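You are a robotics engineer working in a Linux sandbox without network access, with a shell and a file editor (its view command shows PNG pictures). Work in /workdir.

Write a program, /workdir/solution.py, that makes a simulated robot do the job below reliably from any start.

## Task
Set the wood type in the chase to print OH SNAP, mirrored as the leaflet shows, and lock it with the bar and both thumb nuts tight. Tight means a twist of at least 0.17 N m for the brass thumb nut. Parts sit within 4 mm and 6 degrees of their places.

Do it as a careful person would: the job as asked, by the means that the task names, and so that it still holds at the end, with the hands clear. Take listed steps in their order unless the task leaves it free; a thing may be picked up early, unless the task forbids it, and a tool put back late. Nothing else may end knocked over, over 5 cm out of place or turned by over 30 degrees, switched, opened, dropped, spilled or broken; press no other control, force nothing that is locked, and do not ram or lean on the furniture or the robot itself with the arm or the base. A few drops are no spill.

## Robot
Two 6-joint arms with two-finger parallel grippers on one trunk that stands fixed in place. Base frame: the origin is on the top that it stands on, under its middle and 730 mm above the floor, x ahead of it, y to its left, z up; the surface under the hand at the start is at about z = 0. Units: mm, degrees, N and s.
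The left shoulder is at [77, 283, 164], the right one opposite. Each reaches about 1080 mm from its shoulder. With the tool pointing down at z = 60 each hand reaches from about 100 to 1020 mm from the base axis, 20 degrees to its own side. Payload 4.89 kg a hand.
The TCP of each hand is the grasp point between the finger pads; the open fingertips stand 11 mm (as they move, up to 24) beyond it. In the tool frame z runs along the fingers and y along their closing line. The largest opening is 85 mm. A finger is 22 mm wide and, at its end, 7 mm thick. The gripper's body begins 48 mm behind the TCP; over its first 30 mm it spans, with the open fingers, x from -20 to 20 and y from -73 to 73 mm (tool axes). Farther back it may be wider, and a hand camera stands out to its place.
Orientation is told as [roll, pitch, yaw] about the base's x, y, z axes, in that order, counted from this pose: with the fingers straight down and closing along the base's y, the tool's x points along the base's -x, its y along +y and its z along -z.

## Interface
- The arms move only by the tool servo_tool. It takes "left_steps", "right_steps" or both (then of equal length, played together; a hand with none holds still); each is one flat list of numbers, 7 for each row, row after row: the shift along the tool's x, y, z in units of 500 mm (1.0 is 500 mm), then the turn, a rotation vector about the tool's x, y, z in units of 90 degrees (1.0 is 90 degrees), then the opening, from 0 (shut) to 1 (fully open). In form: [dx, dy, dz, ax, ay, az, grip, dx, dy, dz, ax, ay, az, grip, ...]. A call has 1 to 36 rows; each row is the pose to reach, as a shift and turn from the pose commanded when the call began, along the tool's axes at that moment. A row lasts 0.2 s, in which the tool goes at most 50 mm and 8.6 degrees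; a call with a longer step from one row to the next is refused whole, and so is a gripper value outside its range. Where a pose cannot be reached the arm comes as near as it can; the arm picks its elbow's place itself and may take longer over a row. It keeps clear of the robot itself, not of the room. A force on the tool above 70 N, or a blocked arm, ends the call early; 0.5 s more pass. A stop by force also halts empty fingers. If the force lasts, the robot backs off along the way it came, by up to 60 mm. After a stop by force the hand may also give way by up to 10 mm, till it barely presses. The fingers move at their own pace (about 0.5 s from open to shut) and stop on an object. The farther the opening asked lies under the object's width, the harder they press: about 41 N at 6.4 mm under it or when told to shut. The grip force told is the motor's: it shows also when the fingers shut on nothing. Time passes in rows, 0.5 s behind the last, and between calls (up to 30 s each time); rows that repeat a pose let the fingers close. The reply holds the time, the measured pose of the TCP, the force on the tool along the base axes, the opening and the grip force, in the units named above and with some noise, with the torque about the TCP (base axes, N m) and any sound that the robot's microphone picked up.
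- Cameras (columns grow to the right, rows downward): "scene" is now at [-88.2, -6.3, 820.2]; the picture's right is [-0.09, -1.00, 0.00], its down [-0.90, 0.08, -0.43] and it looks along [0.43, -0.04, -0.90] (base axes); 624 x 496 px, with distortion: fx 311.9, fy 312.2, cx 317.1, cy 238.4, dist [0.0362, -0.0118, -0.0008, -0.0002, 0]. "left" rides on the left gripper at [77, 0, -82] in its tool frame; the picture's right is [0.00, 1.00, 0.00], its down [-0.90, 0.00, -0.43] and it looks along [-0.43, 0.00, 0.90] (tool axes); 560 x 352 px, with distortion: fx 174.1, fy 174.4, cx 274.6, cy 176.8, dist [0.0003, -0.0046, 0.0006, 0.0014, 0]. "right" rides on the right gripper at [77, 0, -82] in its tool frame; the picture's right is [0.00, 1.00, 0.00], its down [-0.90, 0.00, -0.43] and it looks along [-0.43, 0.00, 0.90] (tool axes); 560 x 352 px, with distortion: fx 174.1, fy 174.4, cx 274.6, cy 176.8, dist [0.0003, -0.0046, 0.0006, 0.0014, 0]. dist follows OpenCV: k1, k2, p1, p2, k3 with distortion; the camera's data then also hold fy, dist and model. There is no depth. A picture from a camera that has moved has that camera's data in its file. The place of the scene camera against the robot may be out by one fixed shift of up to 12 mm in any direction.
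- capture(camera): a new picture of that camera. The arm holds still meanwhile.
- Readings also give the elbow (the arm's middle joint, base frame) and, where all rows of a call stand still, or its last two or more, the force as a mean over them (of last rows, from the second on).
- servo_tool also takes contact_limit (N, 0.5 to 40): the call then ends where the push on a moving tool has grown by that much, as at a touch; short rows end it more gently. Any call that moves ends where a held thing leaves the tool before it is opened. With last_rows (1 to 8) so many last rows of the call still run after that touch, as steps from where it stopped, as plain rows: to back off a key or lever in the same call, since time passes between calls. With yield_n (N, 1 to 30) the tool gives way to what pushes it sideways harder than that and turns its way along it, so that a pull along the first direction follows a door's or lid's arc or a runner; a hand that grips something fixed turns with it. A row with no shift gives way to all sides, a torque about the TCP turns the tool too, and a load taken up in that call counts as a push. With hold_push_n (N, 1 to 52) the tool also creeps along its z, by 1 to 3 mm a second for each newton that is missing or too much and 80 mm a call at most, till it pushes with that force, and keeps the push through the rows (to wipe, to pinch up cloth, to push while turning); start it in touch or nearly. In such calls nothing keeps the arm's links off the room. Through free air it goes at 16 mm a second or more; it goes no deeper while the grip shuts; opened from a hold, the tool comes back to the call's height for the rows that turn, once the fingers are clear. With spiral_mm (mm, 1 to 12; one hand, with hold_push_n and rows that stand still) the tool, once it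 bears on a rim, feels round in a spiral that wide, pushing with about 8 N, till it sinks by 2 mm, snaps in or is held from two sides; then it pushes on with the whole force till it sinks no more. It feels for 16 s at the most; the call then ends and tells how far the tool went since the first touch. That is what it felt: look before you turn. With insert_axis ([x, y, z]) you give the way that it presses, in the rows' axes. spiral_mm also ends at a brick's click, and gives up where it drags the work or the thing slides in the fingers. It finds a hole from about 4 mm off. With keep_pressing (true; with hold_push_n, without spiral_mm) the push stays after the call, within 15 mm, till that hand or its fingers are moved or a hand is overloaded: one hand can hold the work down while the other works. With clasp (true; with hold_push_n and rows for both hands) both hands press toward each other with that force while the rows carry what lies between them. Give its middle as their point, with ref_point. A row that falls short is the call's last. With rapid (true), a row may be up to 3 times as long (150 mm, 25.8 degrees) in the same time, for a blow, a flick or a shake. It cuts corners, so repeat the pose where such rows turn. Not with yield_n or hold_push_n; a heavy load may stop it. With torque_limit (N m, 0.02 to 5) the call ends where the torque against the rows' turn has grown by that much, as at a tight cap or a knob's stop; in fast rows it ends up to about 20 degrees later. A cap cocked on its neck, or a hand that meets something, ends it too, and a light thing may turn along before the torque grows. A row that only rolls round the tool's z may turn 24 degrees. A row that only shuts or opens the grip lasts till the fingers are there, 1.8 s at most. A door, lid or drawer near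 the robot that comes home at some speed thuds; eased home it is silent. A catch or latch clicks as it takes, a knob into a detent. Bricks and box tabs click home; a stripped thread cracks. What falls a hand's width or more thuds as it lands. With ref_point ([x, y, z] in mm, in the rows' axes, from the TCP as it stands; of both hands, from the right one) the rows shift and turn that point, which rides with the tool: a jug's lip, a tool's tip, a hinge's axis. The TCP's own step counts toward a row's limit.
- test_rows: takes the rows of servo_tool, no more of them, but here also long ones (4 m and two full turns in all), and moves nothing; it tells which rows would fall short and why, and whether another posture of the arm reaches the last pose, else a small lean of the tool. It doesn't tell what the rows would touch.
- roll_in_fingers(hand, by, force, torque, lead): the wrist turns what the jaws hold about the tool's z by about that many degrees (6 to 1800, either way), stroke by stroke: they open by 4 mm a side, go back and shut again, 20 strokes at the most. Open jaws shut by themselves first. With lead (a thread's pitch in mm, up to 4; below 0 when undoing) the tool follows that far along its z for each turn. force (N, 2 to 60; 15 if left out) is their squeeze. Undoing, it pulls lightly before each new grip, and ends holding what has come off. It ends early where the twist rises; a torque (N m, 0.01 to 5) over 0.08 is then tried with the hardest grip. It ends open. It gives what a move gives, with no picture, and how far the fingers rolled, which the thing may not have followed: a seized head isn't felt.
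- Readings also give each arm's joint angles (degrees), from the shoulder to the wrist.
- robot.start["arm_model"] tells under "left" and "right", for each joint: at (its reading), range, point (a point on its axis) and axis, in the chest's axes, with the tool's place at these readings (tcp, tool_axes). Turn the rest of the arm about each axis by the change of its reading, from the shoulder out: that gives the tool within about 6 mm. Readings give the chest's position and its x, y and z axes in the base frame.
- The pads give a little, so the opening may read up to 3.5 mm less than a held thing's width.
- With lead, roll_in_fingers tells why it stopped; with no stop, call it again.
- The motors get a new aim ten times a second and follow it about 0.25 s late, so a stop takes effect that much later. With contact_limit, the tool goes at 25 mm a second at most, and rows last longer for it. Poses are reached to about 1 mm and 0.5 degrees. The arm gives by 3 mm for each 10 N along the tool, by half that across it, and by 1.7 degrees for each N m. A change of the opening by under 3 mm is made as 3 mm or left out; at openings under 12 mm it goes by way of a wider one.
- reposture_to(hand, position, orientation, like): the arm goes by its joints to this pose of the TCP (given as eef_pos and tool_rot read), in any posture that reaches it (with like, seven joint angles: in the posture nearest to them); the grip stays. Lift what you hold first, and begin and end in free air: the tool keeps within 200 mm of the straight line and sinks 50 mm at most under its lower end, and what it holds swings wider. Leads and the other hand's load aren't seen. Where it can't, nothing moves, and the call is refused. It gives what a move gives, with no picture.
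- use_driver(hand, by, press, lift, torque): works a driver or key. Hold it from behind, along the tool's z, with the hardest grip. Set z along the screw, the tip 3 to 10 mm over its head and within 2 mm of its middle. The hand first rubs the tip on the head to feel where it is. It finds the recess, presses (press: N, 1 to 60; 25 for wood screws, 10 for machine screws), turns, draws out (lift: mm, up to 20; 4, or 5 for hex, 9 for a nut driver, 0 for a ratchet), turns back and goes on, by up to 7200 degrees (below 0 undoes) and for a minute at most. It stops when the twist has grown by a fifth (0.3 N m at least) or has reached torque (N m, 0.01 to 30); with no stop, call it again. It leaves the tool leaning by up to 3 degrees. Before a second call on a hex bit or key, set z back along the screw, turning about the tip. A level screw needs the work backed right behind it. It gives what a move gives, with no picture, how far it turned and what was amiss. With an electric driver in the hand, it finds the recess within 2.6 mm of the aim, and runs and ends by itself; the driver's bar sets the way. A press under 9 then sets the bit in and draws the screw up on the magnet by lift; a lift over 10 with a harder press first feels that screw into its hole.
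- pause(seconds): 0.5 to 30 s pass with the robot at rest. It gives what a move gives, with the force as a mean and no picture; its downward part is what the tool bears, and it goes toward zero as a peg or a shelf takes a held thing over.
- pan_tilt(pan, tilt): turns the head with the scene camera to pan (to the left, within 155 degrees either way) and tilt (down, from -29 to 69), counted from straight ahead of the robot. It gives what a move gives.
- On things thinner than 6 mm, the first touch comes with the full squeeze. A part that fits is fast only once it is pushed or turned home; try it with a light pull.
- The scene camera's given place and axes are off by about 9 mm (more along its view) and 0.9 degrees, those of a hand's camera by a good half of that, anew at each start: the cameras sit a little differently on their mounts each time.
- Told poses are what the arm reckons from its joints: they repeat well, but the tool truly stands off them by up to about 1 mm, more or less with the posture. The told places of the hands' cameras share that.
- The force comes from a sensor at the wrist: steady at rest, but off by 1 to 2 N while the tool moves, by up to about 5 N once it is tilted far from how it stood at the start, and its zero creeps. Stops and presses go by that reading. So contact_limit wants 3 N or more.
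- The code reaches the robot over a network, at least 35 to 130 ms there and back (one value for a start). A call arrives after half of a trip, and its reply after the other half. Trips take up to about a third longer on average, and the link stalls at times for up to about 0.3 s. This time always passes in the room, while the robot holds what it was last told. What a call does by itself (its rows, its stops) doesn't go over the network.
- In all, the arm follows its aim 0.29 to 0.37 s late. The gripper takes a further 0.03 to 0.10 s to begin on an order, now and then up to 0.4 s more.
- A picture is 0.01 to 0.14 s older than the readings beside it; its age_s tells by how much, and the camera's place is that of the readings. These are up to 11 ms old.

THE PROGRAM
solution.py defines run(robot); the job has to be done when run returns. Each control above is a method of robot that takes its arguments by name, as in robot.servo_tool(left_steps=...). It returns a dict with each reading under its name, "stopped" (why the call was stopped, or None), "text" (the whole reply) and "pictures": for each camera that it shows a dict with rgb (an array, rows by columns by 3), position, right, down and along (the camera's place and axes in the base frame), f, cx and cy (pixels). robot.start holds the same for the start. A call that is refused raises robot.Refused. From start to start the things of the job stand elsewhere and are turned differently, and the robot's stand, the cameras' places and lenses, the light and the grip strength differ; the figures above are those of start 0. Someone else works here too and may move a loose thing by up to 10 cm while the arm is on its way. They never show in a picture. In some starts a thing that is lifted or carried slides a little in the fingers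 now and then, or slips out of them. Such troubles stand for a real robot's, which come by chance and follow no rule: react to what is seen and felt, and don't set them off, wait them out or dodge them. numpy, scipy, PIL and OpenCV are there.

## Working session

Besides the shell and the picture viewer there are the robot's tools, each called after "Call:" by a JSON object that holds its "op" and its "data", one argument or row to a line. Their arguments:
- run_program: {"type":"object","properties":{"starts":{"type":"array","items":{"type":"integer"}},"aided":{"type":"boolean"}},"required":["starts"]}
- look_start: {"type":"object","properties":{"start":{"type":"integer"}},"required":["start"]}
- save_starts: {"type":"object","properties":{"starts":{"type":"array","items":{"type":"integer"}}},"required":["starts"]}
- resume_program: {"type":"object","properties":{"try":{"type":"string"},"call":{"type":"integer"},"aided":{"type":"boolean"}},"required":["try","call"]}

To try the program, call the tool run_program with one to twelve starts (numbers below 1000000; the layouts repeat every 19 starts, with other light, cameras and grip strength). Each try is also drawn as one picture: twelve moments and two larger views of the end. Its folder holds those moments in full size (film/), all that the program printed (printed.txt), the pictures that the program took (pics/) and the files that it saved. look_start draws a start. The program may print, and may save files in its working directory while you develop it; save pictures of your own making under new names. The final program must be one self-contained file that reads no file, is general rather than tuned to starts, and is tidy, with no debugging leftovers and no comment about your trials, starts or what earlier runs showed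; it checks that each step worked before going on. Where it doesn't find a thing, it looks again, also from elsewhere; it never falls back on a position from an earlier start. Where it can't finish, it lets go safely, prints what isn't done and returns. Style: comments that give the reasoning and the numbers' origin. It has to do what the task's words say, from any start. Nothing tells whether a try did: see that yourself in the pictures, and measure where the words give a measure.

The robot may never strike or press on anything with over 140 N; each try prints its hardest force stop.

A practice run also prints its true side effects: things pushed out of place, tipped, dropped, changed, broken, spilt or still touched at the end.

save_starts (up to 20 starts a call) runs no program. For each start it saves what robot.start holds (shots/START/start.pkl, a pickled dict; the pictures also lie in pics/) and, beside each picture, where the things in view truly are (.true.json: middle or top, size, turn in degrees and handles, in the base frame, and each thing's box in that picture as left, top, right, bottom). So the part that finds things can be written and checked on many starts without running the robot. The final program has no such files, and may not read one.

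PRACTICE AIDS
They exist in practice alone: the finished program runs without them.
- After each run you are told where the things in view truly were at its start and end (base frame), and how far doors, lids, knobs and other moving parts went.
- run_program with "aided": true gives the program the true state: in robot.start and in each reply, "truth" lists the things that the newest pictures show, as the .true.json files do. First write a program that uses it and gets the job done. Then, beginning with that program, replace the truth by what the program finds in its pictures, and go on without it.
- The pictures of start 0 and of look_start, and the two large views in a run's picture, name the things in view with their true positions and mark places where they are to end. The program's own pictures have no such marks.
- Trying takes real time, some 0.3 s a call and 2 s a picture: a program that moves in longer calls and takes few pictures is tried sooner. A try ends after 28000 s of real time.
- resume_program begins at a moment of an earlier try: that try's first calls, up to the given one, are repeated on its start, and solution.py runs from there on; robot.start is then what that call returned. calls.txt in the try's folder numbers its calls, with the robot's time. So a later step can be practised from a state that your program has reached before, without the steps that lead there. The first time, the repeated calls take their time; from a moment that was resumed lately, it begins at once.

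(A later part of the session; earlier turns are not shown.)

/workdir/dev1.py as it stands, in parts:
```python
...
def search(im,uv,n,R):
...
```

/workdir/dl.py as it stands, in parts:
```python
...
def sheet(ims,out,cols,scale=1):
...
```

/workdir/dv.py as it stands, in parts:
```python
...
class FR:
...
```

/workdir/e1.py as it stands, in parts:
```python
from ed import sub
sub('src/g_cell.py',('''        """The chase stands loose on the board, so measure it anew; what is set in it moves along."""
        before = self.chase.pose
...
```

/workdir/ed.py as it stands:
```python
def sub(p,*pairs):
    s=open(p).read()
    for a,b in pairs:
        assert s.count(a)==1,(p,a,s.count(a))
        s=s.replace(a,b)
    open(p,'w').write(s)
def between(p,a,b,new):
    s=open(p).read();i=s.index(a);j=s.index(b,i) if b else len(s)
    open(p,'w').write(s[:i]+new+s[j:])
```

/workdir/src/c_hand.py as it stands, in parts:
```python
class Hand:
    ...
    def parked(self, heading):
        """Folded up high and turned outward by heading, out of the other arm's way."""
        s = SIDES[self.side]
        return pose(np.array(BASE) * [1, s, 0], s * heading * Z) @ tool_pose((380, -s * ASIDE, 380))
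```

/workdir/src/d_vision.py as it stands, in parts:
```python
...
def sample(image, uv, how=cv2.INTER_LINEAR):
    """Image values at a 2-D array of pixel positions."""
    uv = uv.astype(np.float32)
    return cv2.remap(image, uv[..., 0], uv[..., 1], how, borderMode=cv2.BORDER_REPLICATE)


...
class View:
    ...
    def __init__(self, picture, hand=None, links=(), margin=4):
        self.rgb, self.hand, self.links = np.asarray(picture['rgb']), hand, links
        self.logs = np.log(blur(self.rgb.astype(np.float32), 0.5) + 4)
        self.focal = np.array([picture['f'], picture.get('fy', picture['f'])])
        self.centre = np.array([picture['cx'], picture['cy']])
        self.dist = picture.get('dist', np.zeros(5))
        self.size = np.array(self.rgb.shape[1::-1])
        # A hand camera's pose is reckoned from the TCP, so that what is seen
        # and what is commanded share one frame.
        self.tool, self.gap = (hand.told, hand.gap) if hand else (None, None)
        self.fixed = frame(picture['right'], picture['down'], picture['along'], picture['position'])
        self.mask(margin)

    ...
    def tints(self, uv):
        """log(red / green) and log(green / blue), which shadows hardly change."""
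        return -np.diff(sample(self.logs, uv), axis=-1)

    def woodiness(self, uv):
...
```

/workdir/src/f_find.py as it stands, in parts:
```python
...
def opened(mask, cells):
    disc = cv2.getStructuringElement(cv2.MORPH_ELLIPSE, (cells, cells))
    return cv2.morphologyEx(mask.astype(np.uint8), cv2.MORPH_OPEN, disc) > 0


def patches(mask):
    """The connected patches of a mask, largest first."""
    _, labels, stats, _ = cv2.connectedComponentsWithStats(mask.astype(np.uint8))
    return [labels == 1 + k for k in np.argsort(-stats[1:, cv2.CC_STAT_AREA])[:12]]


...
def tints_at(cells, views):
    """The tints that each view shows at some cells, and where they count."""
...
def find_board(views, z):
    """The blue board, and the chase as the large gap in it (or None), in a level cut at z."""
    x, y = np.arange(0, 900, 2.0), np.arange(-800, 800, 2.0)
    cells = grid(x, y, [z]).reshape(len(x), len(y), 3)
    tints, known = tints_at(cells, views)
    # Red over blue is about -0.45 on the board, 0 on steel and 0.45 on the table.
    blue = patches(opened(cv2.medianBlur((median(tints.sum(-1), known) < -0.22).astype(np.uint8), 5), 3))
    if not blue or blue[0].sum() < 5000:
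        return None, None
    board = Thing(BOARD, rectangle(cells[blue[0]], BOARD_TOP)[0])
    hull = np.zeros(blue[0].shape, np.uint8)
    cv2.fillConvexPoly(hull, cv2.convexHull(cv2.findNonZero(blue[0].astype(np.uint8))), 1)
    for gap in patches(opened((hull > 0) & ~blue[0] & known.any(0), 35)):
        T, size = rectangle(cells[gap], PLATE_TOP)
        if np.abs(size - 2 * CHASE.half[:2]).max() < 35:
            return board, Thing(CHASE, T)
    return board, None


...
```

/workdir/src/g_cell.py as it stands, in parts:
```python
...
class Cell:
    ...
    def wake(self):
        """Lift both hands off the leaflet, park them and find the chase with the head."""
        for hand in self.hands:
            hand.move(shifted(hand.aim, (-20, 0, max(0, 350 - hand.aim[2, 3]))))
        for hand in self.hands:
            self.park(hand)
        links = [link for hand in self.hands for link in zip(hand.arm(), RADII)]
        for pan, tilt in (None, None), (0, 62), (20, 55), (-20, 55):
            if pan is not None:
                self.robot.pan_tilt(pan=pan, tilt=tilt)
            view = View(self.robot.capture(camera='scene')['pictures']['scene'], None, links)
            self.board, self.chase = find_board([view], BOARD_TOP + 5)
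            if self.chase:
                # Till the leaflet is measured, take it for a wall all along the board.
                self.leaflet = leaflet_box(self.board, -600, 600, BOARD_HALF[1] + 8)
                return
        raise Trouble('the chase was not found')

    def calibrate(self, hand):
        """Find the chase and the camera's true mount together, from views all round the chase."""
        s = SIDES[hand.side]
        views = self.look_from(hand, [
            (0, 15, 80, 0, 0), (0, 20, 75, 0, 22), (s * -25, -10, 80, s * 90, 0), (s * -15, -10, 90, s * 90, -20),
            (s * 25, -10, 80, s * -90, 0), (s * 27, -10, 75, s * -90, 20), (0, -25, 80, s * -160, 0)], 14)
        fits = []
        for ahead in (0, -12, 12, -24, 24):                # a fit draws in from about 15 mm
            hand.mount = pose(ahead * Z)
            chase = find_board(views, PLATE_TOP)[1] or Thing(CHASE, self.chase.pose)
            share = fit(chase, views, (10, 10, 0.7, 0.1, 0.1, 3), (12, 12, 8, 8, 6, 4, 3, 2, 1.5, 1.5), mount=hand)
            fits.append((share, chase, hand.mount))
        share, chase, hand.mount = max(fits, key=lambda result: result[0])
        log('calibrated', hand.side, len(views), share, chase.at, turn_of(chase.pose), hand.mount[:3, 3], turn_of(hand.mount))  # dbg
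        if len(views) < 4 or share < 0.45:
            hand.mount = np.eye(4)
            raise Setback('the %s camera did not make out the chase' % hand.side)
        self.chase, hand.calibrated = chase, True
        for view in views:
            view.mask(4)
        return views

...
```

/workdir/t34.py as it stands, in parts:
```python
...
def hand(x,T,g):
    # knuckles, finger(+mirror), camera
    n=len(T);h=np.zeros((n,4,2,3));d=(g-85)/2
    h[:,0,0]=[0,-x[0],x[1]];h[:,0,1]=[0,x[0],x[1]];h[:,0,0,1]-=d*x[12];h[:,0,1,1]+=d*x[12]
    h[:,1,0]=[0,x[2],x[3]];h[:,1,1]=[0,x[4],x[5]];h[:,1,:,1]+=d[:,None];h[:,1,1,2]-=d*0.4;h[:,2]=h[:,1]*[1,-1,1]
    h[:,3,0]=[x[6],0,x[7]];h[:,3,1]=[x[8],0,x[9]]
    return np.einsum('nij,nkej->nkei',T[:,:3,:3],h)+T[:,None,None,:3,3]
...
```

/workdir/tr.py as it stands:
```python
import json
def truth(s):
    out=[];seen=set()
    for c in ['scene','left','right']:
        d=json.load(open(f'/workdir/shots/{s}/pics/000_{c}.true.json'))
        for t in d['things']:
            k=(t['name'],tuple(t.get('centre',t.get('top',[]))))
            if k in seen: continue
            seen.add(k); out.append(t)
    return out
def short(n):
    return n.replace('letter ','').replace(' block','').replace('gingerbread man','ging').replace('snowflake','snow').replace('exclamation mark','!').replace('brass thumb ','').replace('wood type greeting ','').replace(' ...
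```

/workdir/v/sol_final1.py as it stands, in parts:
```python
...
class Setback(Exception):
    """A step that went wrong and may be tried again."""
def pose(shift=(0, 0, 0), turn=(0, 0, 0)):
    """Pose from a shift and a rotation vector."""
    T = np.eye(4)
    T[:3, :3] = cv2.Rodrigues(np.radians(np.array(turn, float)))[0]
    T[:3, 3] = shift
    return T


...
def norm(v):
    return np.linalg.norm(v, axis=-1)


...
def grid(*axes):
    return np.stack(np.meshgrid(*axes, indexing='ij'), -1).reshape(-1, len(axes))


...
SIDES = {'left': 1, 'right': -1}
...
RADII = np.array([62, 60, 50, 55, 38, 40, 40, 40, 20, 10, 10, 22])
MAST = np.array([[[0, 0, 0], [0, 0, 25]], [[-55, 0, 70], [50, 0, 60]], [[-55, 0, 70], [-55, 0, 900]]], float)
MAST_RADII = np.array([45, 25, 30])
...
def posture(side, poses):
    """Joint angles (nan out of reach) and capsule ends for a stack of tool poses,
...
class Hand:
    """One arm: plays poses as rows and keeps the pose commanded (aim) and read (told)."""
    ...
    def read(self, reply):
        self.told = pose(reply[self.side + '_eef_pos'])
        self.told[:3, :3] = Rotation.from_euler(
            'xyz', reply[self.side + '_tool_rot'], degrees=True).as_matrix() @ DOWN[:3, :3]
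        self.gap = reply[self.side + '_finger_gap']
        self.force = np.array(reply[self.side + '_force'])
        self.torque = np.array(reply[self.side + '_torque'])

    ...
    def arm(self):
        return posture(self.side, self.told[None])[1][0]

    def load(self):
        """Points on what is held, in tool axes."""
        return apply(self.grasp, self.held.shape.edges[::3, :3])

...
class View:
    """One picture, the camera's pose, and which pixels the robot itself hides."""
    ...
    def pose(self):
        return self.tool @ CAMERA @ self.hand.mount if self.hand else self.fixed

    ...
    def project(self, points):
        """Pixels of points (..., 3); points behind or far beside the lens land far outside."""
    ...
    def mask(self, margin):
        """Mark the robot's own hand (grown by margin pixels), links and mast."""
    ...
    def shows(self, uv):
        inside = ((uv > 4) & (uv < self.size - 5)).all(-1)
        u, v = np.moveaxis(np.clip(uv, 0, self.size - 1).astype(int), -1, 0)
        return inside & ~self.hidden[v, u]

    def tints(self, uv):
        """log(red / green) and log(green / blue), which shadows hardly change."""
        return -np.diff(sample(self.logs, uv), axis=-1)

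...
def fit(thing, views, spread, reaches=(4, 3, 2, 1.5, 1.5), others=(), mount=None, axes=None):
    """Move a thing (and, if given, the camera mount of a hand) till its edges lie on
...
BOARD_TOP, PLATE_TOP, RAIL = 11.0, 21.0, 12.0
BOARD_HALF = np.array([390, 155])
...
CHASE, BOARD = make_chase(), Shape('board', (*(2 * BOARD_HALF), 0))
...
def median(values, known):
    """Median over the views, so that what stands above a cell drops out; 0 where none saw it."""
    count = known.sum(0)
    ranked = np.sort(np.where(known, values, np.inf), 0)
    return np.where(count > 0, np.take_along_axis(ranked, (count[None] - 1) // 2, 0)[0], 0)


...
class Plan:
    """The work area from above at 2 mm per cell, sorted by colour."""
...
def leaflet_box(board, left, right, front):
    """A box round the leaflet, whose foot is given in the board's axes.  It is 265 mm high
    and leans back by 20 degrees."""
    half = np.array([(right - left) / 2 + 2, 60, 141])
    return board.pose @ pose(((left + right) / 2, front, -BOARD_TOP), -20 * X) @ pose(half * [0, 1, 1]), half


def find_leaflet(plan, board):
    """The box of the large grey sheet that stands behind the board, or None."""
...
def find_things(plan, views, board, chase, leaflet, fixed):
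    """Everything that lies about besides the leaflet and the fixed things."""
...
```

View /workdir/v/a.png

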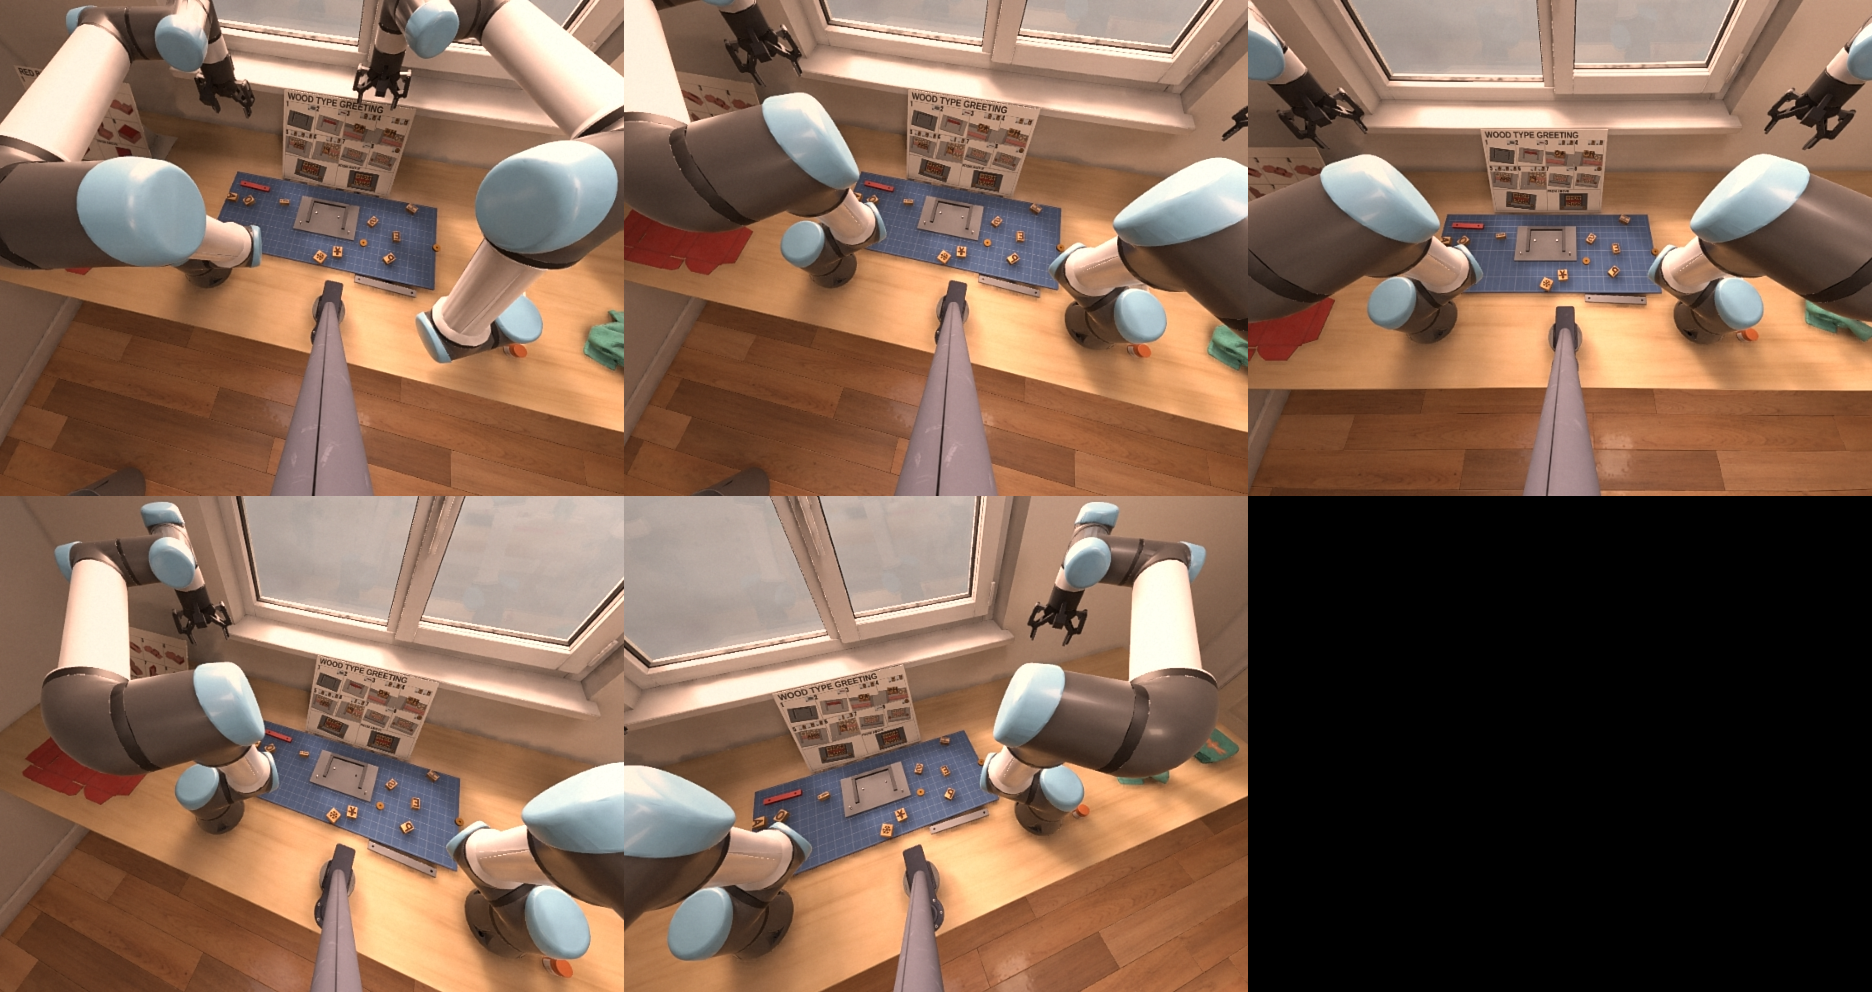

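```bash
cd /workdir && sed -n '/^def tints_at/,/^def find_board/p' src/*.py; grep -n -E "tint|warm|woodiness|GREY|YELLOW|RED" src/*.py | cut -c1-170; ls shots | tr '\n' ' '; cat runs/024_start7610/pics/010_scene.json
```

```text
def tints_at(cells, views):
    """The tints that each view shows at some cells, and where they count."""
    tints, known = [], []
    for view in views:
        uv, ray = view.project(cells), view.eye - cells
        tints.append(view.tints(uv))
        known.append(view.shows(uv) & (ray[..., 2] > 0.4 * norm(ray)) & (norm(ray) < (450 if view.hand else 2000)))
    return np.array(tints), np.array(known)


def median(values, known):
    """Median over the views, so that what stands above a cell drops out; 0 where none saw it."""
    count = known.sum(0)
    ranked = np.sort(np.where(known, values, np.inf), 0)
    return np.where(count > 0, np.take_along_axis(ranked, (count[None] - 1) // 2, 0)[0], 0)


def find_board(views, z):
src/d_vision.py:75:    def tints(self, uv):
src/d_vision.py:79:    def woodiness(self, uv):
src/d_vision.py:86:# and board, the spacer is redder, and steel is neither warm nor blue.
src/d_vision.py:87:YELLOW, RED, GREY = (lambda t: t[..., 1]), (lambda t: t[..., 0]), (lambda t: -np.abs(t.sum(-1) + 0.03))
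src/d_vision.py:95:    def __init__(self, name, size, tint=YELLOW):
src/d_vision.py:96:        self.name, self.half, self.tint = name, np.array(size) / 2, tint
src/e_parts.py:75:def make_strip(name, size, hole_at, hole, tint):
src/e_parts.py:76:    strip = Shape(name, size, tint)
src/e_parts.py:92:    chase = Shape('chase', (220, 140, 20), GREY)
src/e_parts.py:107:SHAPES.update(spacer=make_strip('spacer', (115, 18, 12), PIN[0], 6.5, RED),
src/e_parts.py:108:              bar=make_strip('bar', (200, 22, 12), STUD[0], 6.8, GREY), nut=make_nut())
src/f_find.py:23:        # The tint falls across a contour, woodiness rises out of a letter, and the
src/f_find.py:25:        field = np.dstack([slope(shapes[0].tint(view.tints(uv)), 0.025), slope(view.woodiness(uv), 0.08),
src/f_find.py:38:            tinted, letter = contour[k, e], ((shape.edges[:, 9] == MARK) & (shape.edges[:, 10] > 0))[e]
src/f_find.py:40:                -0.7 * out * tinted, out * letter, 0.6 * out ** 2 * ~letter,
src/f_find.py:41:                -np.where(letter, 1, 0.6 + 0.7 * tinted) / 3])
src/f_find.py:72:            matches.append(-np.corrcoef(letter, view.woodiness(uv[None])[0])[0, 1])
src/f_find.py:175:def tints_at(cells, views):
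src/f_find.py:176:    """The tints that each view shows at some cells, and where they count."""
src/f_find.py:177:    tints, known = [], []
src/f_find.py:180:        tints.append(view.tints(uv))
src/f_find.py:182:    return np.array(tints), np.array(known)
src/f_find.py:196:    tints, known = tints_at(cells, views)
src/f_find.py:198:    blue = patches(opened(cv2.medianBlur((median(tints.sum(-1), known) < -0.22).astype(np.uint8), 5), 3))
src/f_find.py:222:        tints, known = tints_at(self.cells, views)
src/f_find.py:223:        # Each camera has its own colour cast: count tints from the table's.
src/f_find.py:227:            tints[own] -= np.median(tints[own][known[own] & table], 0)
src/f_find.py:228:        warmth = median(tints.sum(-1), known)
src/f_find.py:229:        blue = np.median(warmth[outside < 0])
src/f_find.py:230:        steel = np.median(warmth[chase.covers(self.cells, 0) & (warmth < -0.2)])
src/f_find.py:231:        self.red = median(RED(tints), known) > 0.3
src/f_find.py:232:        self.grey = (np.abs(warmth - steel) < 0.4 * (steel - blue)) & ~chase.covers(self.cells, 6)
src/f_find.py:233:        # The table's own tints scatter by 0.03.
src/f_find.py:236:            [warmth > steel / 2, warmth > (blue + steel) / 2], median(norm(tints), known) > 0.08)
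0 1 10 11 12 13 14 15 16 17 18 2 3 4 5 6 7 8 9 {"position": [-83.9, 0.1, 823.5], "right": [0.0011, -1.0, 0.0], "down": [-0.8824, -0.001, -0.4705], "along": [0.4705, 0.0005, -0.8824], "f": 249.2, "cx": 317.1, "cy": 238.4, "fy": 249.4, "dist": [0.0362, -0.0118, -0.0008, -0.0002, 0], "model": "radial", "age_s": 0.086}
```

Call:
{"op": "save_starts", "data": {
  "starts": [7610,20001,20002,20003,20004,20005,20006,20007,20008,20009,20010,20011,20012,20013,20014,20015,20016,20017,20018,20019]
}}

```text
shots/7610: start.pkl, pics/000_scene.true.json, pics/000_right.true.json, pics/000_left.true.json
shots/20001: start.pkl, pics/000_scene.true.json, pics/000_right.true.json, pics/000_left.true.json
shots/20002: start.pkl, pics/000_scene.true.json, pics/000_right.true.json, pics/000_left.true.json
shots/20003: start.pkl, pics/000_scene.true.json, pics/000_right.true.json, pics/000_left.true.json
shots/20004: start.pkl, pics/000_scene.true.json, pics/000_right.true.json, pics/000_left.true.json
shots/20005: start.pkl, pics/000_scene.true.json, pics/000_right.true.json, pics/000_left.true.json
shots/20006: start.pkl, pics/000_scene.true.json, pics/000_right.true.json, pics/000_left.true.json
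shots/20007: start.pkl, pics/000_scene.true.json, pics/000_right.true.json, pics/000_left.true.json
shots/20008: start.pkl, pics/000_scene.true.json, pics/000_right.true.json, pics/000_left.true.json
shots/20009: start.pkl, pics/000_scene.true.json, pics/000_right.true.json, pics/000_left.true.json
shots/20010: start.pkl, pics/000_scene.true.json, pics/000_right.true.json, pics/000_left.true.json
shots/20011: start.pkl, pics/000_scene.true.json, pics/000_right.true.json, pics/000_left.true.json
shots/20012: start.pkl, pics/000_scene.true.json, pics/000_right.true.json, pics/000_left.true.json
shots/20013: start.pkl, pics/000_scene.true.json, pics/000_right.true.json, pics/000_left.true.json
shots/20014: start.pkl, pics/000_scene.true.json, pics/000_right.true.json, pics/000_left.true.json
shots/20015: start.pkl, pics/000_scene.true.json, pics/000_right.true.json, pics/000_left.true.json
shots/20016: start.pkl, pics/000_scene.true.json, pics/000_right.true.json, pics/000_left.true.json
shots/20017: start.pkl, pics/000_scene.true.json, pics/000_right.true.json, pics/000_left.true.json
shots/20018: start.pkl, pics/000_scene.true.json, pics/000_right.true.json, pics/000_left.true.json
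shots/20019: start.pkl, pics/000_scene.true.json, pics/000_right.true.json, pics/000_left.true.json
```

Call:
{"op": "save_starts", "data": {
  "starts": [20020,20021,20022,20023,20024,20025,20026,20027,20028,20029,20030,20031,20032,20033,20034,20035,20036,20037,20038,20039]
}}

```text
shots/20020: start.pkl, pics/000_scene.true.json, pics/000_right.true.json, pics/000_left.true.json
shots/20021: start.pkl, pics/000_scene.true.json, pics/000_right.true.json, pics/000_left.true.json
shots/20022: start.pkl, pics/000_scene.true.json, pics/000_right.true.json, pics/000_left.true.json
shots/20023: start.pkl, pics/000_scene.true.json, pics/000_right.true.json, pics/000_left.true.json
shots/20024: start.pkl, pics/000_scene.true.json, pics/000_right.true.json, pics/000_left.true.json
shots/20025: start.pkl, pics/000_scene.true.json, pics/000_right.true.json, pics/000_left.true.json
shots/20026: start.pkl, pics/000_scene.true.json, pics/000_right.true.json, pics/000_left.true.json
shots/20027: start.pkl, pics/000_scene.true.json, pics/000_right.true.json, pics/000_left.true.json
shots/20028: start.pkl, pics/000_scene.true.json, pics/000_right.true.json, pics/000_left.true.json
shots/20029: start.pkl, pics/000_scene.true.json, pics/000_right.true.json, pics/000_left.true.json
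shots/20030: start.pkl, pics/000_scene.true.json, pics/000_right.true.json, pics/000_left.true.json
shots/20031: start.pkl, pics/000_scene.true.json, pics/000_right.true.json, pics/000_left.true.json
shots/20032: start.pkl, pics/000_scene.true.json, pics/000_right.true.json, pics/000_left.true.json
shots/20033: start.pkl, pics/000_scene.true.json, pics/000_right.true.json, pics/000_left.true.json
shots/20034: start.pkl, pics/000_scene.true.json, pics/000_right.true.json, pics/000_left.true.json
shots/20035: start.pkl, pics/000_scene.true.json, pics/000_right.true.json, pics/000_left.true.json
shots/20036: start.pkl, pics/000_scene.true.json, pics/000_right.true.json, pics/000_left.true.json
shots/20037: start.pkl, pics/000_scene.true.json, pics/000_right.true.json, pics/000_left.true.json
shots/20038: start.pkl, pics/000_scene.true.json, pics/000_right.true.json, pics/000_left.true.json
shots/20039: start.pkl, pics/000_scene.true.json, pics/000_right.true.json, pics/000_left.true.json
```

Call:
{"op": "save_starts", "data": {
  "starts": [20040,20041,20042,20043,20044,20045,20046,20047,20048,20049,20050,20051,20052,20053,20054,20055,20056,20057,20058,20059]
}}

```text
shots/20040: start.pkl, pics/000_scene.true.json, pics/000_right.true.json, pics/000_left.true.json
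shots/20041: start.pkl, pics/000_scene.true.json, pics/000_right.true.json, pics/000_left.true.json
shots/20042: start.pkl, pics/000_scene.true.json, pics/000_right.true.json, pics/000_left.true.json
shots/20043: start.pkl, pics/000_scene.true.json, pics/000_right.true.json, pics/000_left.true.json
shots/20044: start.pkl, pics/000_scene.true.json, pics/000_right.true.json, pics/000_left.true.json
shots/20045: start.pkl, pics/000_scene.true.json, pics/000_right.true.json, pics/000_left.true.json
shots/20046: start.pkl, pics/000_scene.true.json, pics/000_right.true.json, pics/000_left.true.json
shots/20047: start.pkl, pics/000_scene.true.json, pics/000_right.true.json, pics/000_left.true.json
shots/20048: start.pkl, pics/000_scene.true.json, pics/000_right.true.json, pics/000_left.true.json
shots/20049: start.pkl, pics/000_scene.true.json, pics/000_right.true.json, pics/000_left.true.json
shots/20050: start.pkl, pics/000_scene.true.json, pics/000_right.true.json, pics/000_left.true.json
shots/20051: start.pkl, pics/000_scene.true.json, pics/000_right.true.json, pics/000_left.true.json
shots/20052: start.pkl, pics/000_scene.true.json, pics/000_right.true.json, pics/000_left.true.json
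shots/20053: start.pkl, pics/000_scene.true.json, pics/000_right.true.json, pics/000_left.true.json
shots/20054: start.pkl, pics/000_scene.true.json, pics/000_right.true.json, pics/000_left.true.json
shots/20055: start.pkl, pics/000_scene.true.json, pics/000_right.true.json, pics/000_left.true.json
shots/20056: start.pkl, pics/000_scene.true.json, pics/000_right.true.json, pics/000_left.true.json
shots/20057: start.pkl, pics/000_scene.true.json, pics/000_right.true.json, pics/000_left.true.json
shots/20058: start.pkl, pics/000_scene.true.json, pics/000_right.true.json, pics/000_left.true.json
shots/20059: start.pkl, pics/000_scene.true.json, pics/000_right.true.json, pics/000_left.true.json
```

Call:
{"op": "save_starts", "data": {
  "starts": [20060,20061,20062,20063,20064,20065,20066,20067,20068,20069,20070,20071,20072,20073,20074,20075,20076,20077,20078,20079]
}}

```text
shots/20060: start.pkl, pics/000_scene.true.json, pics/000_right.true.json, pics/000_left.true.json
shots/20061: start.pkl, pics/000_scene.true.json, pics/000_right.true.json, pics/000_left.true.json
shots/20062: start.pkl, pics/000_scene.true.json, pics/000_right.true.json, pics/000_left.true.json
shots/20063: start.pkl, pics/000_scene.true.json, pics/000_right.true.json, pics/000_left.true.json
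shots/20064: start.pkl, pics/000_scene.true.json, pics/000_right.true.json, pics/000_left.true.json
shots/20065: start.pkl, pics/000_scene.true.json, pics/000_right.true.json, pics/000_left.true.json
shots/20066: start.pkl, pics/000_scene.true.json, pics/000_right.true.json, pics/000_left.true.json
shots/20067: start.pkl, pics/000_scene.true.json, pics/000_right.true.json, pics/000_left.true.json
shots/20068: start.pkl, pics/000_scene.true.json, pics/000_right.true.json, pics/000_left.true.json
shots/20069: start.pkl, pics/000_scene.true.json, pics/000_right.true.json, pics/000_left.true.json
shots/20070: start.pkl, pics/000_scene.true.json, pics/000_right.true.json, pics/000_left.true.json
shots/20071: start.pkl, pics/000_scene.true.json, pics/000_right.true.json, pics/000_left.true.json
shots/20072: start.pkl, pics/000_scene.true.json, pics/000_right.true.json, pics/000_left.true.json
shots/20073: start.pkl, pics/000_scene.true.json, pics/000_right.true.json, pics/000_left.true.json
shots/20074: start.pkl, pics/000_scene.true.json, pics/000_right.true.json, pics/000_left.true.json
shots/20075: start.pkl, pics/000_scene.true.json, pics/000_right.true.json, pics/000_left.true.json
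shots/20076: start.pkl, pics/000_scene.true.json, pics/000_right.true.json, pics/000_left.true.json
shots/20077: start.pkl, pics/000_scene.true.json, pics/000_right.true.json, pics/000_left.true.json
shots/20078: start.pkl, pics/000_scene.true.json, pics/000_right.true.json, pics/000_left.true.json
shots/20079: start.pkl, pics/000_scene.true.json, pics/000_right.true.json, pics/000_left.true.json
```

Call:
{"op": "save_starts", "data": {
  "starts": [20080,20081,20082,20083,20084,20085,20086,20087,20088,20089,20090,20091,20092,20093,20094,20095,20096,20097,20098,20099]
}}

```text
shots/20080: start.pkl, pics/000_scene.true.json, pics/000_right.true.json, pics/000_left.true.json
shots/20081: start.pkl, pics/000_scene.true.json, pics/000_right.true.json, pics/000_left.true.json
shots/20082: start.pkl, pics/000_scene.true.json, pics/000_right.true.json, pics/000_left.true.json
shots/20083: start.pkl, pics/000_scene.true.json, pics/000_right.true.json, pics/000_left.true.json
shots/20084: start.pkl, pics/000_scene.true.json, pics/000_right.true.json, pics/000_left.true.json
shots/20085: start.pkl, pics/000_scene.true.json, pics/000_right.true.json, pics/000_left.true.json
shots/20086: start.pkl, pics/000_scene.true.json, pics/000_right.true.json, pics/000_left.true.json
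shots/20087: start.pkl, pics/000_scene.true.json, pics/000_right.true.json, pics/000_left.true.json
shots/20088: start.pkl, pics/000_scene.true.json, pics/000_right.true.json, pics/000_left.true.json
shots/20089: start.pkl, pics/000_scene.true.json, pics/000_right.true.json, pics/000_left.true.json
shots/20090: start.pkl, pics/000_scene.true.json, pics/000_right.true.json, pics/000_left.true.json
shots/20091: start.pkl, pics/000_scene.true.json, pics/000_right.true.json, pics/000_left.true.json
shots/20092: start.pkl, pics/000_scene.true.json, pics/000_right.true.json, pics/000_left.true.json
shots/20093: start.pkl, pics/000_scene.true.json, pics/000_right.true.json, pics/000_left.true.json
shots/20094: start.pkl, pics/000_scene.true.json, pics/000_right.true.json, pics/000_left.true.json
shots/20095: start.pkl, pics/000_scene.true.json, pics/000_right.true.json, pics/000_left.true.json
shots/20096: start.pkl, pics/000_scene.true.json, pics/000_right.true.json, pics/000_left.true.json
shots/20097: start.pkl, pics/000_scene.true.json, pics/000_right.true.json, pics/000_left.true.json
shots/20098: start.pkl, pics/000_scene.true.json, pics/000_right.true.json, pics/000_left.true.json
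shots/20099: start.pkl, pics/000_scene.true.json, pics/000_right.true.json, pics/000_left.true.json
```

```bash
cd /workdir && cat > t47.py <<'EOF'
from dv import *
import json,glob
# chase middle per layout
LAY={}
for k in range(19):
    for cam in ('scene','left','right'):
        J=json.load(open(f'shots/{k}/pics/000_{cam}.true.json'));J=J if isinstance(J,list) else J.get('things',J)
        for t in J:
            if 'chase' in t['name']: LAY[k]=np.array(t.get('centre',t.get('middle')))
def start_views(n):
    r=pickle.load(open(f'shots/{n}/start.pkl','rb'));H={s:Hand(FR(r),s) for s in SIDES}
    links=[l for h in H.values() for l in zip(h.arm(),RADII)]
    return {c:View(r['pictures'][c],H.get(c),links if c=='scene' else []) for c in r['pictures']}
def levels(v,c):
    out=[]
    for pts in (grid(np.arange(-170,120,6.)+c[0],np.r_[np.arange(-380,-130,6.),np.arange(130,380,6.)]+c[1],[11]),
                grid(np.arange(-60,61,4.)+c[0],np.arange(-100,101,4.)+c[1],[21]),
                grid(np.arange(-290,-200,6.)+c[0],np.arange(-400,400,6.)+c[1],[0])):
        uv=v.project(pts);ok=v.shows(uv)
        out.append(np.median(v.tints(uv[None])[0][ok].sum(-1)) if ok.sum()>20 else np.nan)
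    return np.array(out)
if __name__=='__main__':
    rows=[]
    for n in sorted(int(p.split('/')[1]) for p in glob.glob('shots/*')):
        V=start_views(n);c=LAY[n%19]
        rows.append([n,*levels(V['scene'],c),*levels(V['left'],c)[:2],*levels(V['right'],c)[:2],*[V[k].rgb.mean() for k in('scene','left','right')]])
    R=np.array(rows);pickle.dump(R,open('v/casts.pkl','wb'))
    print('n, scene blue steel table, left blue steel, right blue steel, brightness')
    print(np.nanpercentile(R,[0,5,25,50,75,95,100],axis=0));print(np.isnan(R).sum(0),len(R))
    o=np.argsort(R[:,1]);print(R[o[:4]]);print(R[o[-8:]])
EOF
python t47.py
```

```text
Traceback (most recent call last):
  File "/workdir/t47.py", line 25, in <module>
    V=start_views(n);c=LAY[n%19]
                       ~~~^^^^^^
KeyError: 17
```

```bash
cd /workdir && sed -i "s/^LAY={}/LAY={17:np.array([370.,-80,27])}/" t47.py && python t47.py
```

```text
n, scene blue steel table, left blue steel, right blue steel, brightness
[[    0.      -0.83    -0.34     0.07    -0.69    -0.18    -0.83    -0.3     89.09    67.66    65.13]
 [    5.9     -0.63    -0.15     0.3     -0.63    -0.11    -0.65    -0.12    93.41    75.49    76.65]
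 [20010.5     -0.55    -0.06     0.37    -0.56    -0.05    -0.57    -0.05   102.01    83.65    84.59]
 [20040.      -0.5     -0.       0.43    -0.51     0.01    -0.52    -0.     107.54    91.08    91.86]
 [20069.5     -0.43     0.07     0.49    -0.46     0.06    -0.48     0.05   115.23    98.99   100.13]
 [20093.1     -0.35     0.16     0.58    -0.4      0.11    -0.38     0.14   124.48   110.59   110.27]
 [20099.      -0.21     0.3      0.71    -0.32     0.18    -0.35     0.18   135.57   143.69   120.61]]
[ 0  0  0  0  0 15  0  7  0  0  0] 119
[[20044.      -0.83    -0.34     0.07    -0.58    -0.06    -0.62    -0.11   119.41   143.69   110.1 ]
 [20050.      -0.68    -0.21     0.26    -0.69    -0.15    -0.67    -0.15    97.83    91.08    70.56]
 [20079.      -0.67    -0.15     0.27    -0.61    -0.11    -0.65    -0.14   103.93    91.87    95.52]
 [   10.      -0.65    -0.16     0.27    -0.5     -0.03    -0.54    -0.03   118.93   102.      98.75]]
[[20006.      -0.35     0.18     0.59    -0.49     0.03    -0.52     0.05   106.34    82.83    81.2 ]
 [20074.      -0.35     0.12     0.49    -0.4      0.12    -0.41     0.13   115.26   110.56    89.35]
 [20092.      -0.34     0.16     0.61    -0.49     0.03    -0.46     0.08    99.11    84.84    93.66]
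 [20003.      -0.34     0.15     0.58    -0.58    -0.06    -0.52     0.02   102.54    83.54    91.12]
 [20042.      -0.33     0.21     0.6     -0.4      0.1     -0.37     0.17   104.98    80.04    86.66]
 [20048.      -0.32     0.18     0.43    -0.36     0.18    -0.38      nan   123.03    88.35   108.07]
 [20098.      -0.32     0.16     0.58    -0.4      0.14    -0.38     0.14   120.36    69.24    82.17]
 [ 7610.      -0.21     0.3      0.71    -0.47     0.04    -0.5      0.03   118.24   102.08    98.12]]
```

```bash
cd /workdir && grep -n -B2 -A14 "def __init__" src/c_hand.py | head -40; cat t40.py; cat > e3.py <<'EOF'
from ed import sub
sub('src/d_vision.py',('''        self.tool, self.gap = (hand.told, hand.gap) if hand else (None, None)
''','''        self.tool, self.gap, self.cast = (hand.told, hand.gap, hand.cast) if hand else (None, None, 0.0)
'''),('''        """log(red / green) and log(green / blue), which shadows hardly change."""
        return -np.diff(sample(self.logs, uv), axis=-1)
''','''        """log(red / green) and log(green / blue), which shadows hardly change, less the camera's cast."""
        return -np.diff(sample(self.logs, uv), axis=-1) - self.cast / 2
'''))
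sub('src/f_find.py',('''def find_board(views, z):
''','''def balance(views):
    """Take one camera's colour cast out of its views, and return it.  The board is the
    bluest large thing about; in white light its log(red / blue) is -0.5."""
    tints, known = tints_at(grid(range(0, 900, 5), range(-800, 800, 5), [BOARD_TOP]).reshape(180, -1, 3), views)
    warmth = median(tints.sum(-1), known)[known.any(0)]
    cast = views[0].cast + np.median(warmth[warmth < np.percentile(warmth, 3) + 0.25]) + 0.5
    for view in views:
        view.cast = cast
    return cast


def find_board(views, z):
'''),('''    # Red over blue is about -0.45 on the board, 0 on steel and 0.45 on the table.
    blue = patches(opened(cv2.medianBlur((median(tints.sum(-1), known) < -0.22)''','''    # The threshold lies midway between the board and the neutral steel; the table is warmer still.
    blue = patches(opened(cv2.medianBlur((median(tints.sum(-1), known) < -0.25)'''))
EOF
python e3.py
```

```text
2-    """One arm: plays poses as rows and keeps the pose commanded (aim) and read (told)."""
3-
4:    def __init__(self, robot, side):
5-        self.robot, self.side = robot, side
6-        self.read(robot.start)
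7-        self.aim = self.told
8-        self.opening = min(self.gap, FULL_GAP)
9-        self.mount = np.eye(4)             # how the camera really sits on its mount
10-        self.calibrated = False
11-        self.heading = None                # where it is parked; None while it works
12-        self.held, self.grasp = None, None     # a thing, and its pose in the tool's axes
13-
14-    def read(self, reply):
15-        self.told = pose(reply[self.side + '_eef_pos'])
16-        self.told[:3, :3] = Rotation.from_euler(
17-            'xyz', reply[self.side + '_tool_rot'], degrees=True).as_matrix() @ DOWN[:3, :3]
18-        self.gap = reply[self.side + '_finger_gap']
from dv import *
import re
def cal_sets(run):
    C,_=load(run);H={s:Hand(FR(C[0]['read']),s) for s in SIDES};prev=7
    for l in open(f'runs/{run}/dbg.txt'):
        m=re.match(r'\[(\d+)\] calibrated (\w+) (\d) ([\d.]+)',l)
        if m:
            call,side,n=int(m.group(1)),m.group(2),int(m.group(3))
            V=[]
            for c in [c for c in C if c['call']<=call and c['side']==side][-n:]:
                for h in H.values(): h.read(c['read'])
                h=H[side];o=[x for x in H.values() if x is not h][0]
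                links=[*zip(h.arm()[:3],RADII),*zip(o.arm(),RADII),*zip(MAST,MAST_RADII)]
                h.mount=np.eye(4);V.append(View(c['pic'],h,links,14))
            yield call,H[side],V,float(m.group(4))
for run in sys.argv[1:]:
    for call,h,V,old in cal_sets(run):
        out=[];t0=time.time()
        for z in (0,-10,10,-20,20,-30,30):
            h.mount=pose(z*Z)
            ch=find_board(V,PLATE_TOP)[1]
            if ch is None: out.append('%d: none'%z);continue
            y0=turn_of(ch.pose)[2]
            s=fit(ch,V,(10,10,0.7,0.1,0.1,3),(12,12,8,8,6,4,3,2,1.5,1.5),mount=h)
            out.append('%d: %.2f z%.1f y%.0f'%(z,s,h.mount[2,3],y0+90))
        print(run,call,h.side,old,' | '.join(out),'%.0fs'%(time.time()-t0),flush=True)
```

```bash
cd /workdir && cat > e4.py <<'EOF'
from ed import sub
sub('src/c_hand.py',('''        self.calibrated = False
''','''        self.cast = 0.0                    # how much too warm its pictures are
        self.calibrated = False
'''))
sub('src/g_cell.py',('''            self.board, self.chase = find_board([view], BOARD_TOP + 5)
''','''            balance([view])
            self.board, self.chase = find_board([view], BOARD_TOP + 5)
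'''),('''        fits = []
        for ahead in''','''        if len(views) < 4:
            raise Setback('the %s hand could not get round the chase' % hand.side)
        hand.cast, fits = balance(views), []
        for ahead in'''),('''        if len(views) < 4 or share < 0.45:''','''        if share < 0.45:'''),
("log('calibrated', hand.side, len(views), share,","log('calibrated', hand.side, len(views), share, 'cast', hand.cast,"))
EOF
python e4.py; cat > t48.py <<'EOF'
from t47 import *
def tint(pic,c,gain=1):
    p=dict(pic);p['rgb']=np.clip(np.array(pic['rgb'])*np.exp([c/2,0,-c/2])*gain,0,255).astype('u1');return p
# (a) head views after parking, from all runs, as they are and with made-up casts
bad=0;n=0;errs=[]
for d in sorted(glob.glob('runs/02[0-4]_start*')):
    s=int(re.search(r'start(\d+)',d).group(1)) if 0 else int(d.split('start')[1].split('_')[0])
    for f in sorted(glob.glob(d+'/pics/0[01]*_scene.png'))[1:]:
        pic=json.load(open(f[:-3]+'json'));pic['rgb']=np.array(Image.open(f).convert('RGB'))
        r=pickle.load(open('shots/0/start.pkl','rb'));H=[Hand(FR(r),x) for x in SIDES]
        links=[l for h in H for l in zip(posture(h.side,h.parked(40)[None])[1][0],RADII)]
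        for c in (0,-0.35,0.35):
            v=View(tint(pic,c),None,links);k=balance([v]);b,ch=find_board([v],BOARD_TOP+5);n+=1
            if ch is None: bad+=1;print('none',f,c,round(k,2))
            else: errs.append(norm((ch.at-LAY[s%19])[:2]))
print(n,bad,np.percentile(errs,[50,90,100]))
# (b) start pictures
out=[]
for s in sorted(int(p.split('/')[1]) for p in glob.glob('shots/*')):
    v=start_views(s)['scene'];old=find_board([v],BOARD_TOP+5)[1];k=balance([v]);ch=find_board([v],BOARD_TOP+5)[1]
    out.append((s,k,levels(v,LAY[s%19])[0],old is not None,ch is not None,norm((ch.at-LAY[s%19])[:2]) if ch else np.nan))
O=np.array(out,float);print('found unbalanced, balanced',O[:,3].sum(),O[:,4].sum(),len(O),'board level',np.percentile(O[:,2],[0,50,100]),'err',np.nanpercentile(O[:,5],[50,100]));print(O[O[:,4]==0])
EOF
python t48.py
```

```text
117 0 [13.   24.38 36.24]
found unbalanced, balanced 117.0 119.0 119 board level [-0.51 -0.5  -0.49] err [13.93 45.61]
[]
```

```bash
cd /workdir && cat > t49.py <<'EOF'
from dv import *
import re
from multiprocessing import Pool
def tint(pic,c,gain=1):
    p=dict(pic);p['rgb']=np.clip(np.array(pic['rgb'])*np.exp([c/2,0,-c/2])*gain,0,255).astype('u1');return p
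def one(a):
    run,casts,gain=a
    C,_=load(run);H={s:Hand(FR(C[0]['read']),s) for s in SIDES};txt=open(f'runs/{run}/dbg.txt').read()
    cal={m[1]:(int(m[0]),int(m[2])) for m in re.findall(r'\[(\d+)\] calibrated (\w+) (\d)',txt)}
    end=int(re.search(r'\[(\d+)\] board',txt).group(1));views=[];out=[]
    def view(c,margin):
        for h in H.values(): h.read(c['read'])
        h=H[c['side']];o=[x for x in H.values() if x is not h][0]
        return View(tint(c['pic'],casts[c['side']=='right'],gain),h,[*zip(h.arm()[:3],RADII),*zip(o.arm(),RADII),*zip(MAST,MAST_RADII)],margin)
    for side,(call,n) in cal.items():
        hand=H[side];V=[view(c,14) for c in [c for c in C if c['call']<=call and c['side']==side][-n:]]
        hand.cast,fits=balance(V),[]
        for ahead in (0,-12,12):
            hand.mount=pose(ahead*Z);chase=find_board(V,PLATE_TOP)[1]
            if chase: fits.append((fit(chase,V,(10,10,0.7,0.1,0.1,3),(12,12,8,8,6,4,3,2,1.5,1.5),mount=hand),chase,hand.mount))
        if not fits: return run,casts,gain,'NO CHASE',[]
        share,chase,hand.mount=max(fits,key=lambda r:r[0]);out.append('%s cast %.2f share %.2f n%d'%(side[0],hand.cast,share,len(fits)))
        for v in V: v.mask(4)
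        views+=V+[view(c,4) for c in C if call<c['call']<=end and c['side']==side]
    board=find_board(views,BOARD_TOP)[0];plan=Plan(views,board,chase);leaf=find_leaflet(plan,board)
    things=find_things(plan,views,board,chase,leaf or leaflet_box(board,-600,600,163),[])
    return run,casts,gain,' '.join(out)+' leaflet %s'%(leaf is not None),[(t.name,t.at,t.sure,t.score) for t in things]
if __name__=='__main__':
    runs=['023_start5700','023_start5703','023_start5714','022_start3810','022_start3806','022_start3815']
    jobs=[(r,c,g) for r in runs for c,g in (((0,0),1),((0.35,-0.35),1),((-0.35,0.35),1))]
    with Pool(2) as p:
        for run,c,g,txt,T in p.imap(one,jobs):
            if c==(0,0): ref=T
            same=[any(n==m and norm(a-b)<3 for m,b,_,_ in T) for n,a,_,_ in ref]
            print(run,c,txt,'things',len(T),'sure',sum(t[2] for t in T),'differ',[r[0] for r,s in zip(ref,same) if not s],'bar',[round(t[3]) for t in T if t[0]=='bar'],flush=True)
EOF
time python t49.py
```

```text
023_start5700 (0, 0) l cast 0.05 share 0.77 n3 r cast -0.06 share 0.77 n3 leaflet True things 15 sure 14 differ [] bar [259]
023_start5700 (0.35, -0.35) l cast 0.38 share 0.78 n3 r cast -0.40 share 0.76 n3 leaflet True things 15 sure 14 differ [] bar [258]
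023_start5700 (-0.35, 0.35) l cast -0.28 share 0.77 n3 r cast 0.28 share 0.76 n3 leaflet True things 15 sure 14 differ [] bar [260]
023_start5703 (0, 0) l cast -0.16 share 0.70 n3 r cast -0.09 share 0.55 n3 leaflet True things 16 sure 13 differ [] bar [280]
023_start5703 (0.35, -0.35) l cast 0.17 share 0.71 n3 r cast -0.43 share 0.53 n3 leaflet True things 16 sure 14 differ ['!'] bar [283]
023_start5703 (-0.35, 0.35) l cast -0.50 share 0.68 n3 r cast 0.24 share 0.54 n3 leaflet True things 17 sure 13 differ ['snowflake', 'N'] bar [279]
023_start5714 (0, 0) l cast 0.03 share 0.76 n3 r cast -0.27 share 0.76 n3 leaflet True things 16 sure 12 differ [] bar [187]
023_start5714 (0.35, -0.35) l cast 0.36 share 0.76 n3 r cast -0.61 share 0.75 n3 leaflet True things 16 sure 11 differ ['P', '!'] bar [184]
023_start5714 (-0.35, 0.35) l cast -0.31 share 0.74 n3 r cast 0.06 share 0.76 n3 leaflet False things 14 sure 11 differ ['P', 'nut', '!'] bar [189]
022_start3810 (0, 0) l cast -0.01 share 0.71 n3 r cast -0.09 share 0.66 n3 leaflet True things 15 sure 15 differ [] bar [279]
022_start3810 (0.35, -0.35) l cast 0.32 share 0.70 n3 r cast -0.43 share 0.66 n3 leaflet True things 15 sure 15 differ [] bar [283]
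022_start3810 (-0.35, 0.35) l cast -0.35 share 0.71 n3 r cast 0.24 share 0.65 n3 leaflet True things 15 sure 14 differ [] bar [274]
022_start3806 (0, 0) l cast 0.04 share 0.69 n3 r cast -0.05 share 0.73 n3 leaflet True things 15 sure 13 differ [] bar [230]
022_start3806 (0.35, -0.35) l cast 0.38 share 0.70 n3 r cast -0.39 share 0.72 n3 leaflet True things 15 sure 13 differ [] bar [229]
022_start3806 (-0.35, 0.35) l cast -0.29 share 0.69 n3 r cast 0.28 share 0.73 n3 leaflet True things 15 sure 14 differ [] bar [225]
022_start3815 (0, 0) l cast 0.07 share 0.59 n3 r cast 0.05 share 0.54 n3 leaflet True things 15 sure 11 differ [] bar [223]
022_start3815 (0.35, -0.35) l cast 0.40 share 0.59 n3 r cast -0.29 share 0.55 n3 leaflet True things 15 sure 11 differ ['snowflake', 'P', 'N'] bar [206]
022_start3815 (-0.35, 0.35) l cast -0.27 share 0.57 n3 r cast 0.38 share 0.53 n3 leaflet True things 15 sure 11 differ ['snowflake', 'P', 'N'] bar [236]
real	8m26.704s
user	15m56.111s
sys	0m7.136s
```

```bash
cd /workdir && python - <<'EOF'
s=open('t49.py').read()
s=s.replace("    things=find_things(plan","    return plan,leaf,board,views,chase\n    things=find_things(plan").split("if __name__")[0].replace("(0,-12,12)","(0,)")
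s+='''
ims=[]
for c in ((0,0),(-0.35,0.35)):
    plan,leaf,board,views,chase=one(('023_start5714',c,1))
    tints,known=tints_at(plan.cells,views)
    w=median(tints.sum(-1),known);print([round(float(np.median(w[plan.local[...,1]>175][ (np.abs(plan.local[...,0][plan.local[...,1]>175]-x)<40)])),2) for x in (-400,-100,0,100,400)],[int(p.sum()) for p in patches(opened(plan.grey & (plan.local[..., 1] > BOARD_HALF[1] + 8), 5))][:4])
    ims+=[np.clip((w.T[::-1]+0.7)*180,0,255).astype('u1'),(plan.grey.T[::-1]*255).astype('u1'),(plan.odd.T[::-1]*255).astype('u1')]
sheet(ims,'v/a.png',3,1)
'''
open('t50.py','w').write(s)
EOF
python t50.py; sed -n '/^def find_things/,$p' src/f_find.py
```

```text
[0.51, 0.23, 0.25, 0.26, 0.56] [2598, 2218, 59, 22]
[0.52, 0.23, 0.25, 0.27, 0.57] [1864, 1316, 221, 172]
def find_things(plan, views, board, chase, leaflet, fixed):
    """Everything that lies about besides the leaflet and the fixed things."""
    T, half = leaflet
    x, y, _ = np.moveaxis(plan.local - (inv(board.pose) @ T @ pose(half * [0, -1, -1]))[:3, 3], -1, 0)
    done = (y > -3) & (np.abs(x) < half[0] + 2 + np.maximum(y - 40, 0) / 2)    # seen aslant, it hides more further back
    for thing in fixed:
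        done |= thing.covers(plan.cells, 14)
    things = []
    for name, mask in (('spacer', plan.red), ('bar', plan.grey)):
        shape = SHAPES[name]
        for patch in patches(opened(mask & ~done, 5)):
            T, size = rectangle(plan.cells[patch], 15)
            if abs(size[0] / shape.half[0] - 2) < 0.5 and size[1] < 60:
                thing = identify(T[:3, 3], [shape], views, board, chase, turn_of(T)[2] + np.arange(-4, 5, 2))
                if thing:
                    things.append(thing)
                    done |= thing.covers(plan.cells, 6)
                    break
    rest = opened(cv2.medianBlur((plan.odd & ~done).astype(np.uint8), 3), 5)
    while True:
        depth = blur(cv2.distanceTransform((rest & ~done).astype(np.uint8), cv2.DIST_L2, 5), 2)
        if depth.max() < 2.3:              # the narrowest block gives 3 cells
            return things
        at = plan.cells[np.unravel_index(depth.argmax(), depth.shape)] + 8 * Z
        thing = identify(at, SMALL, views, board, chase)
        done |= norm(plan.cells - at) < 18
        if thing and all(norm(thing.at - other.at) > 14 for other in things + fixed):
            things.append(thing)
            done |= thing.covers(plan.cells, 10)
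```

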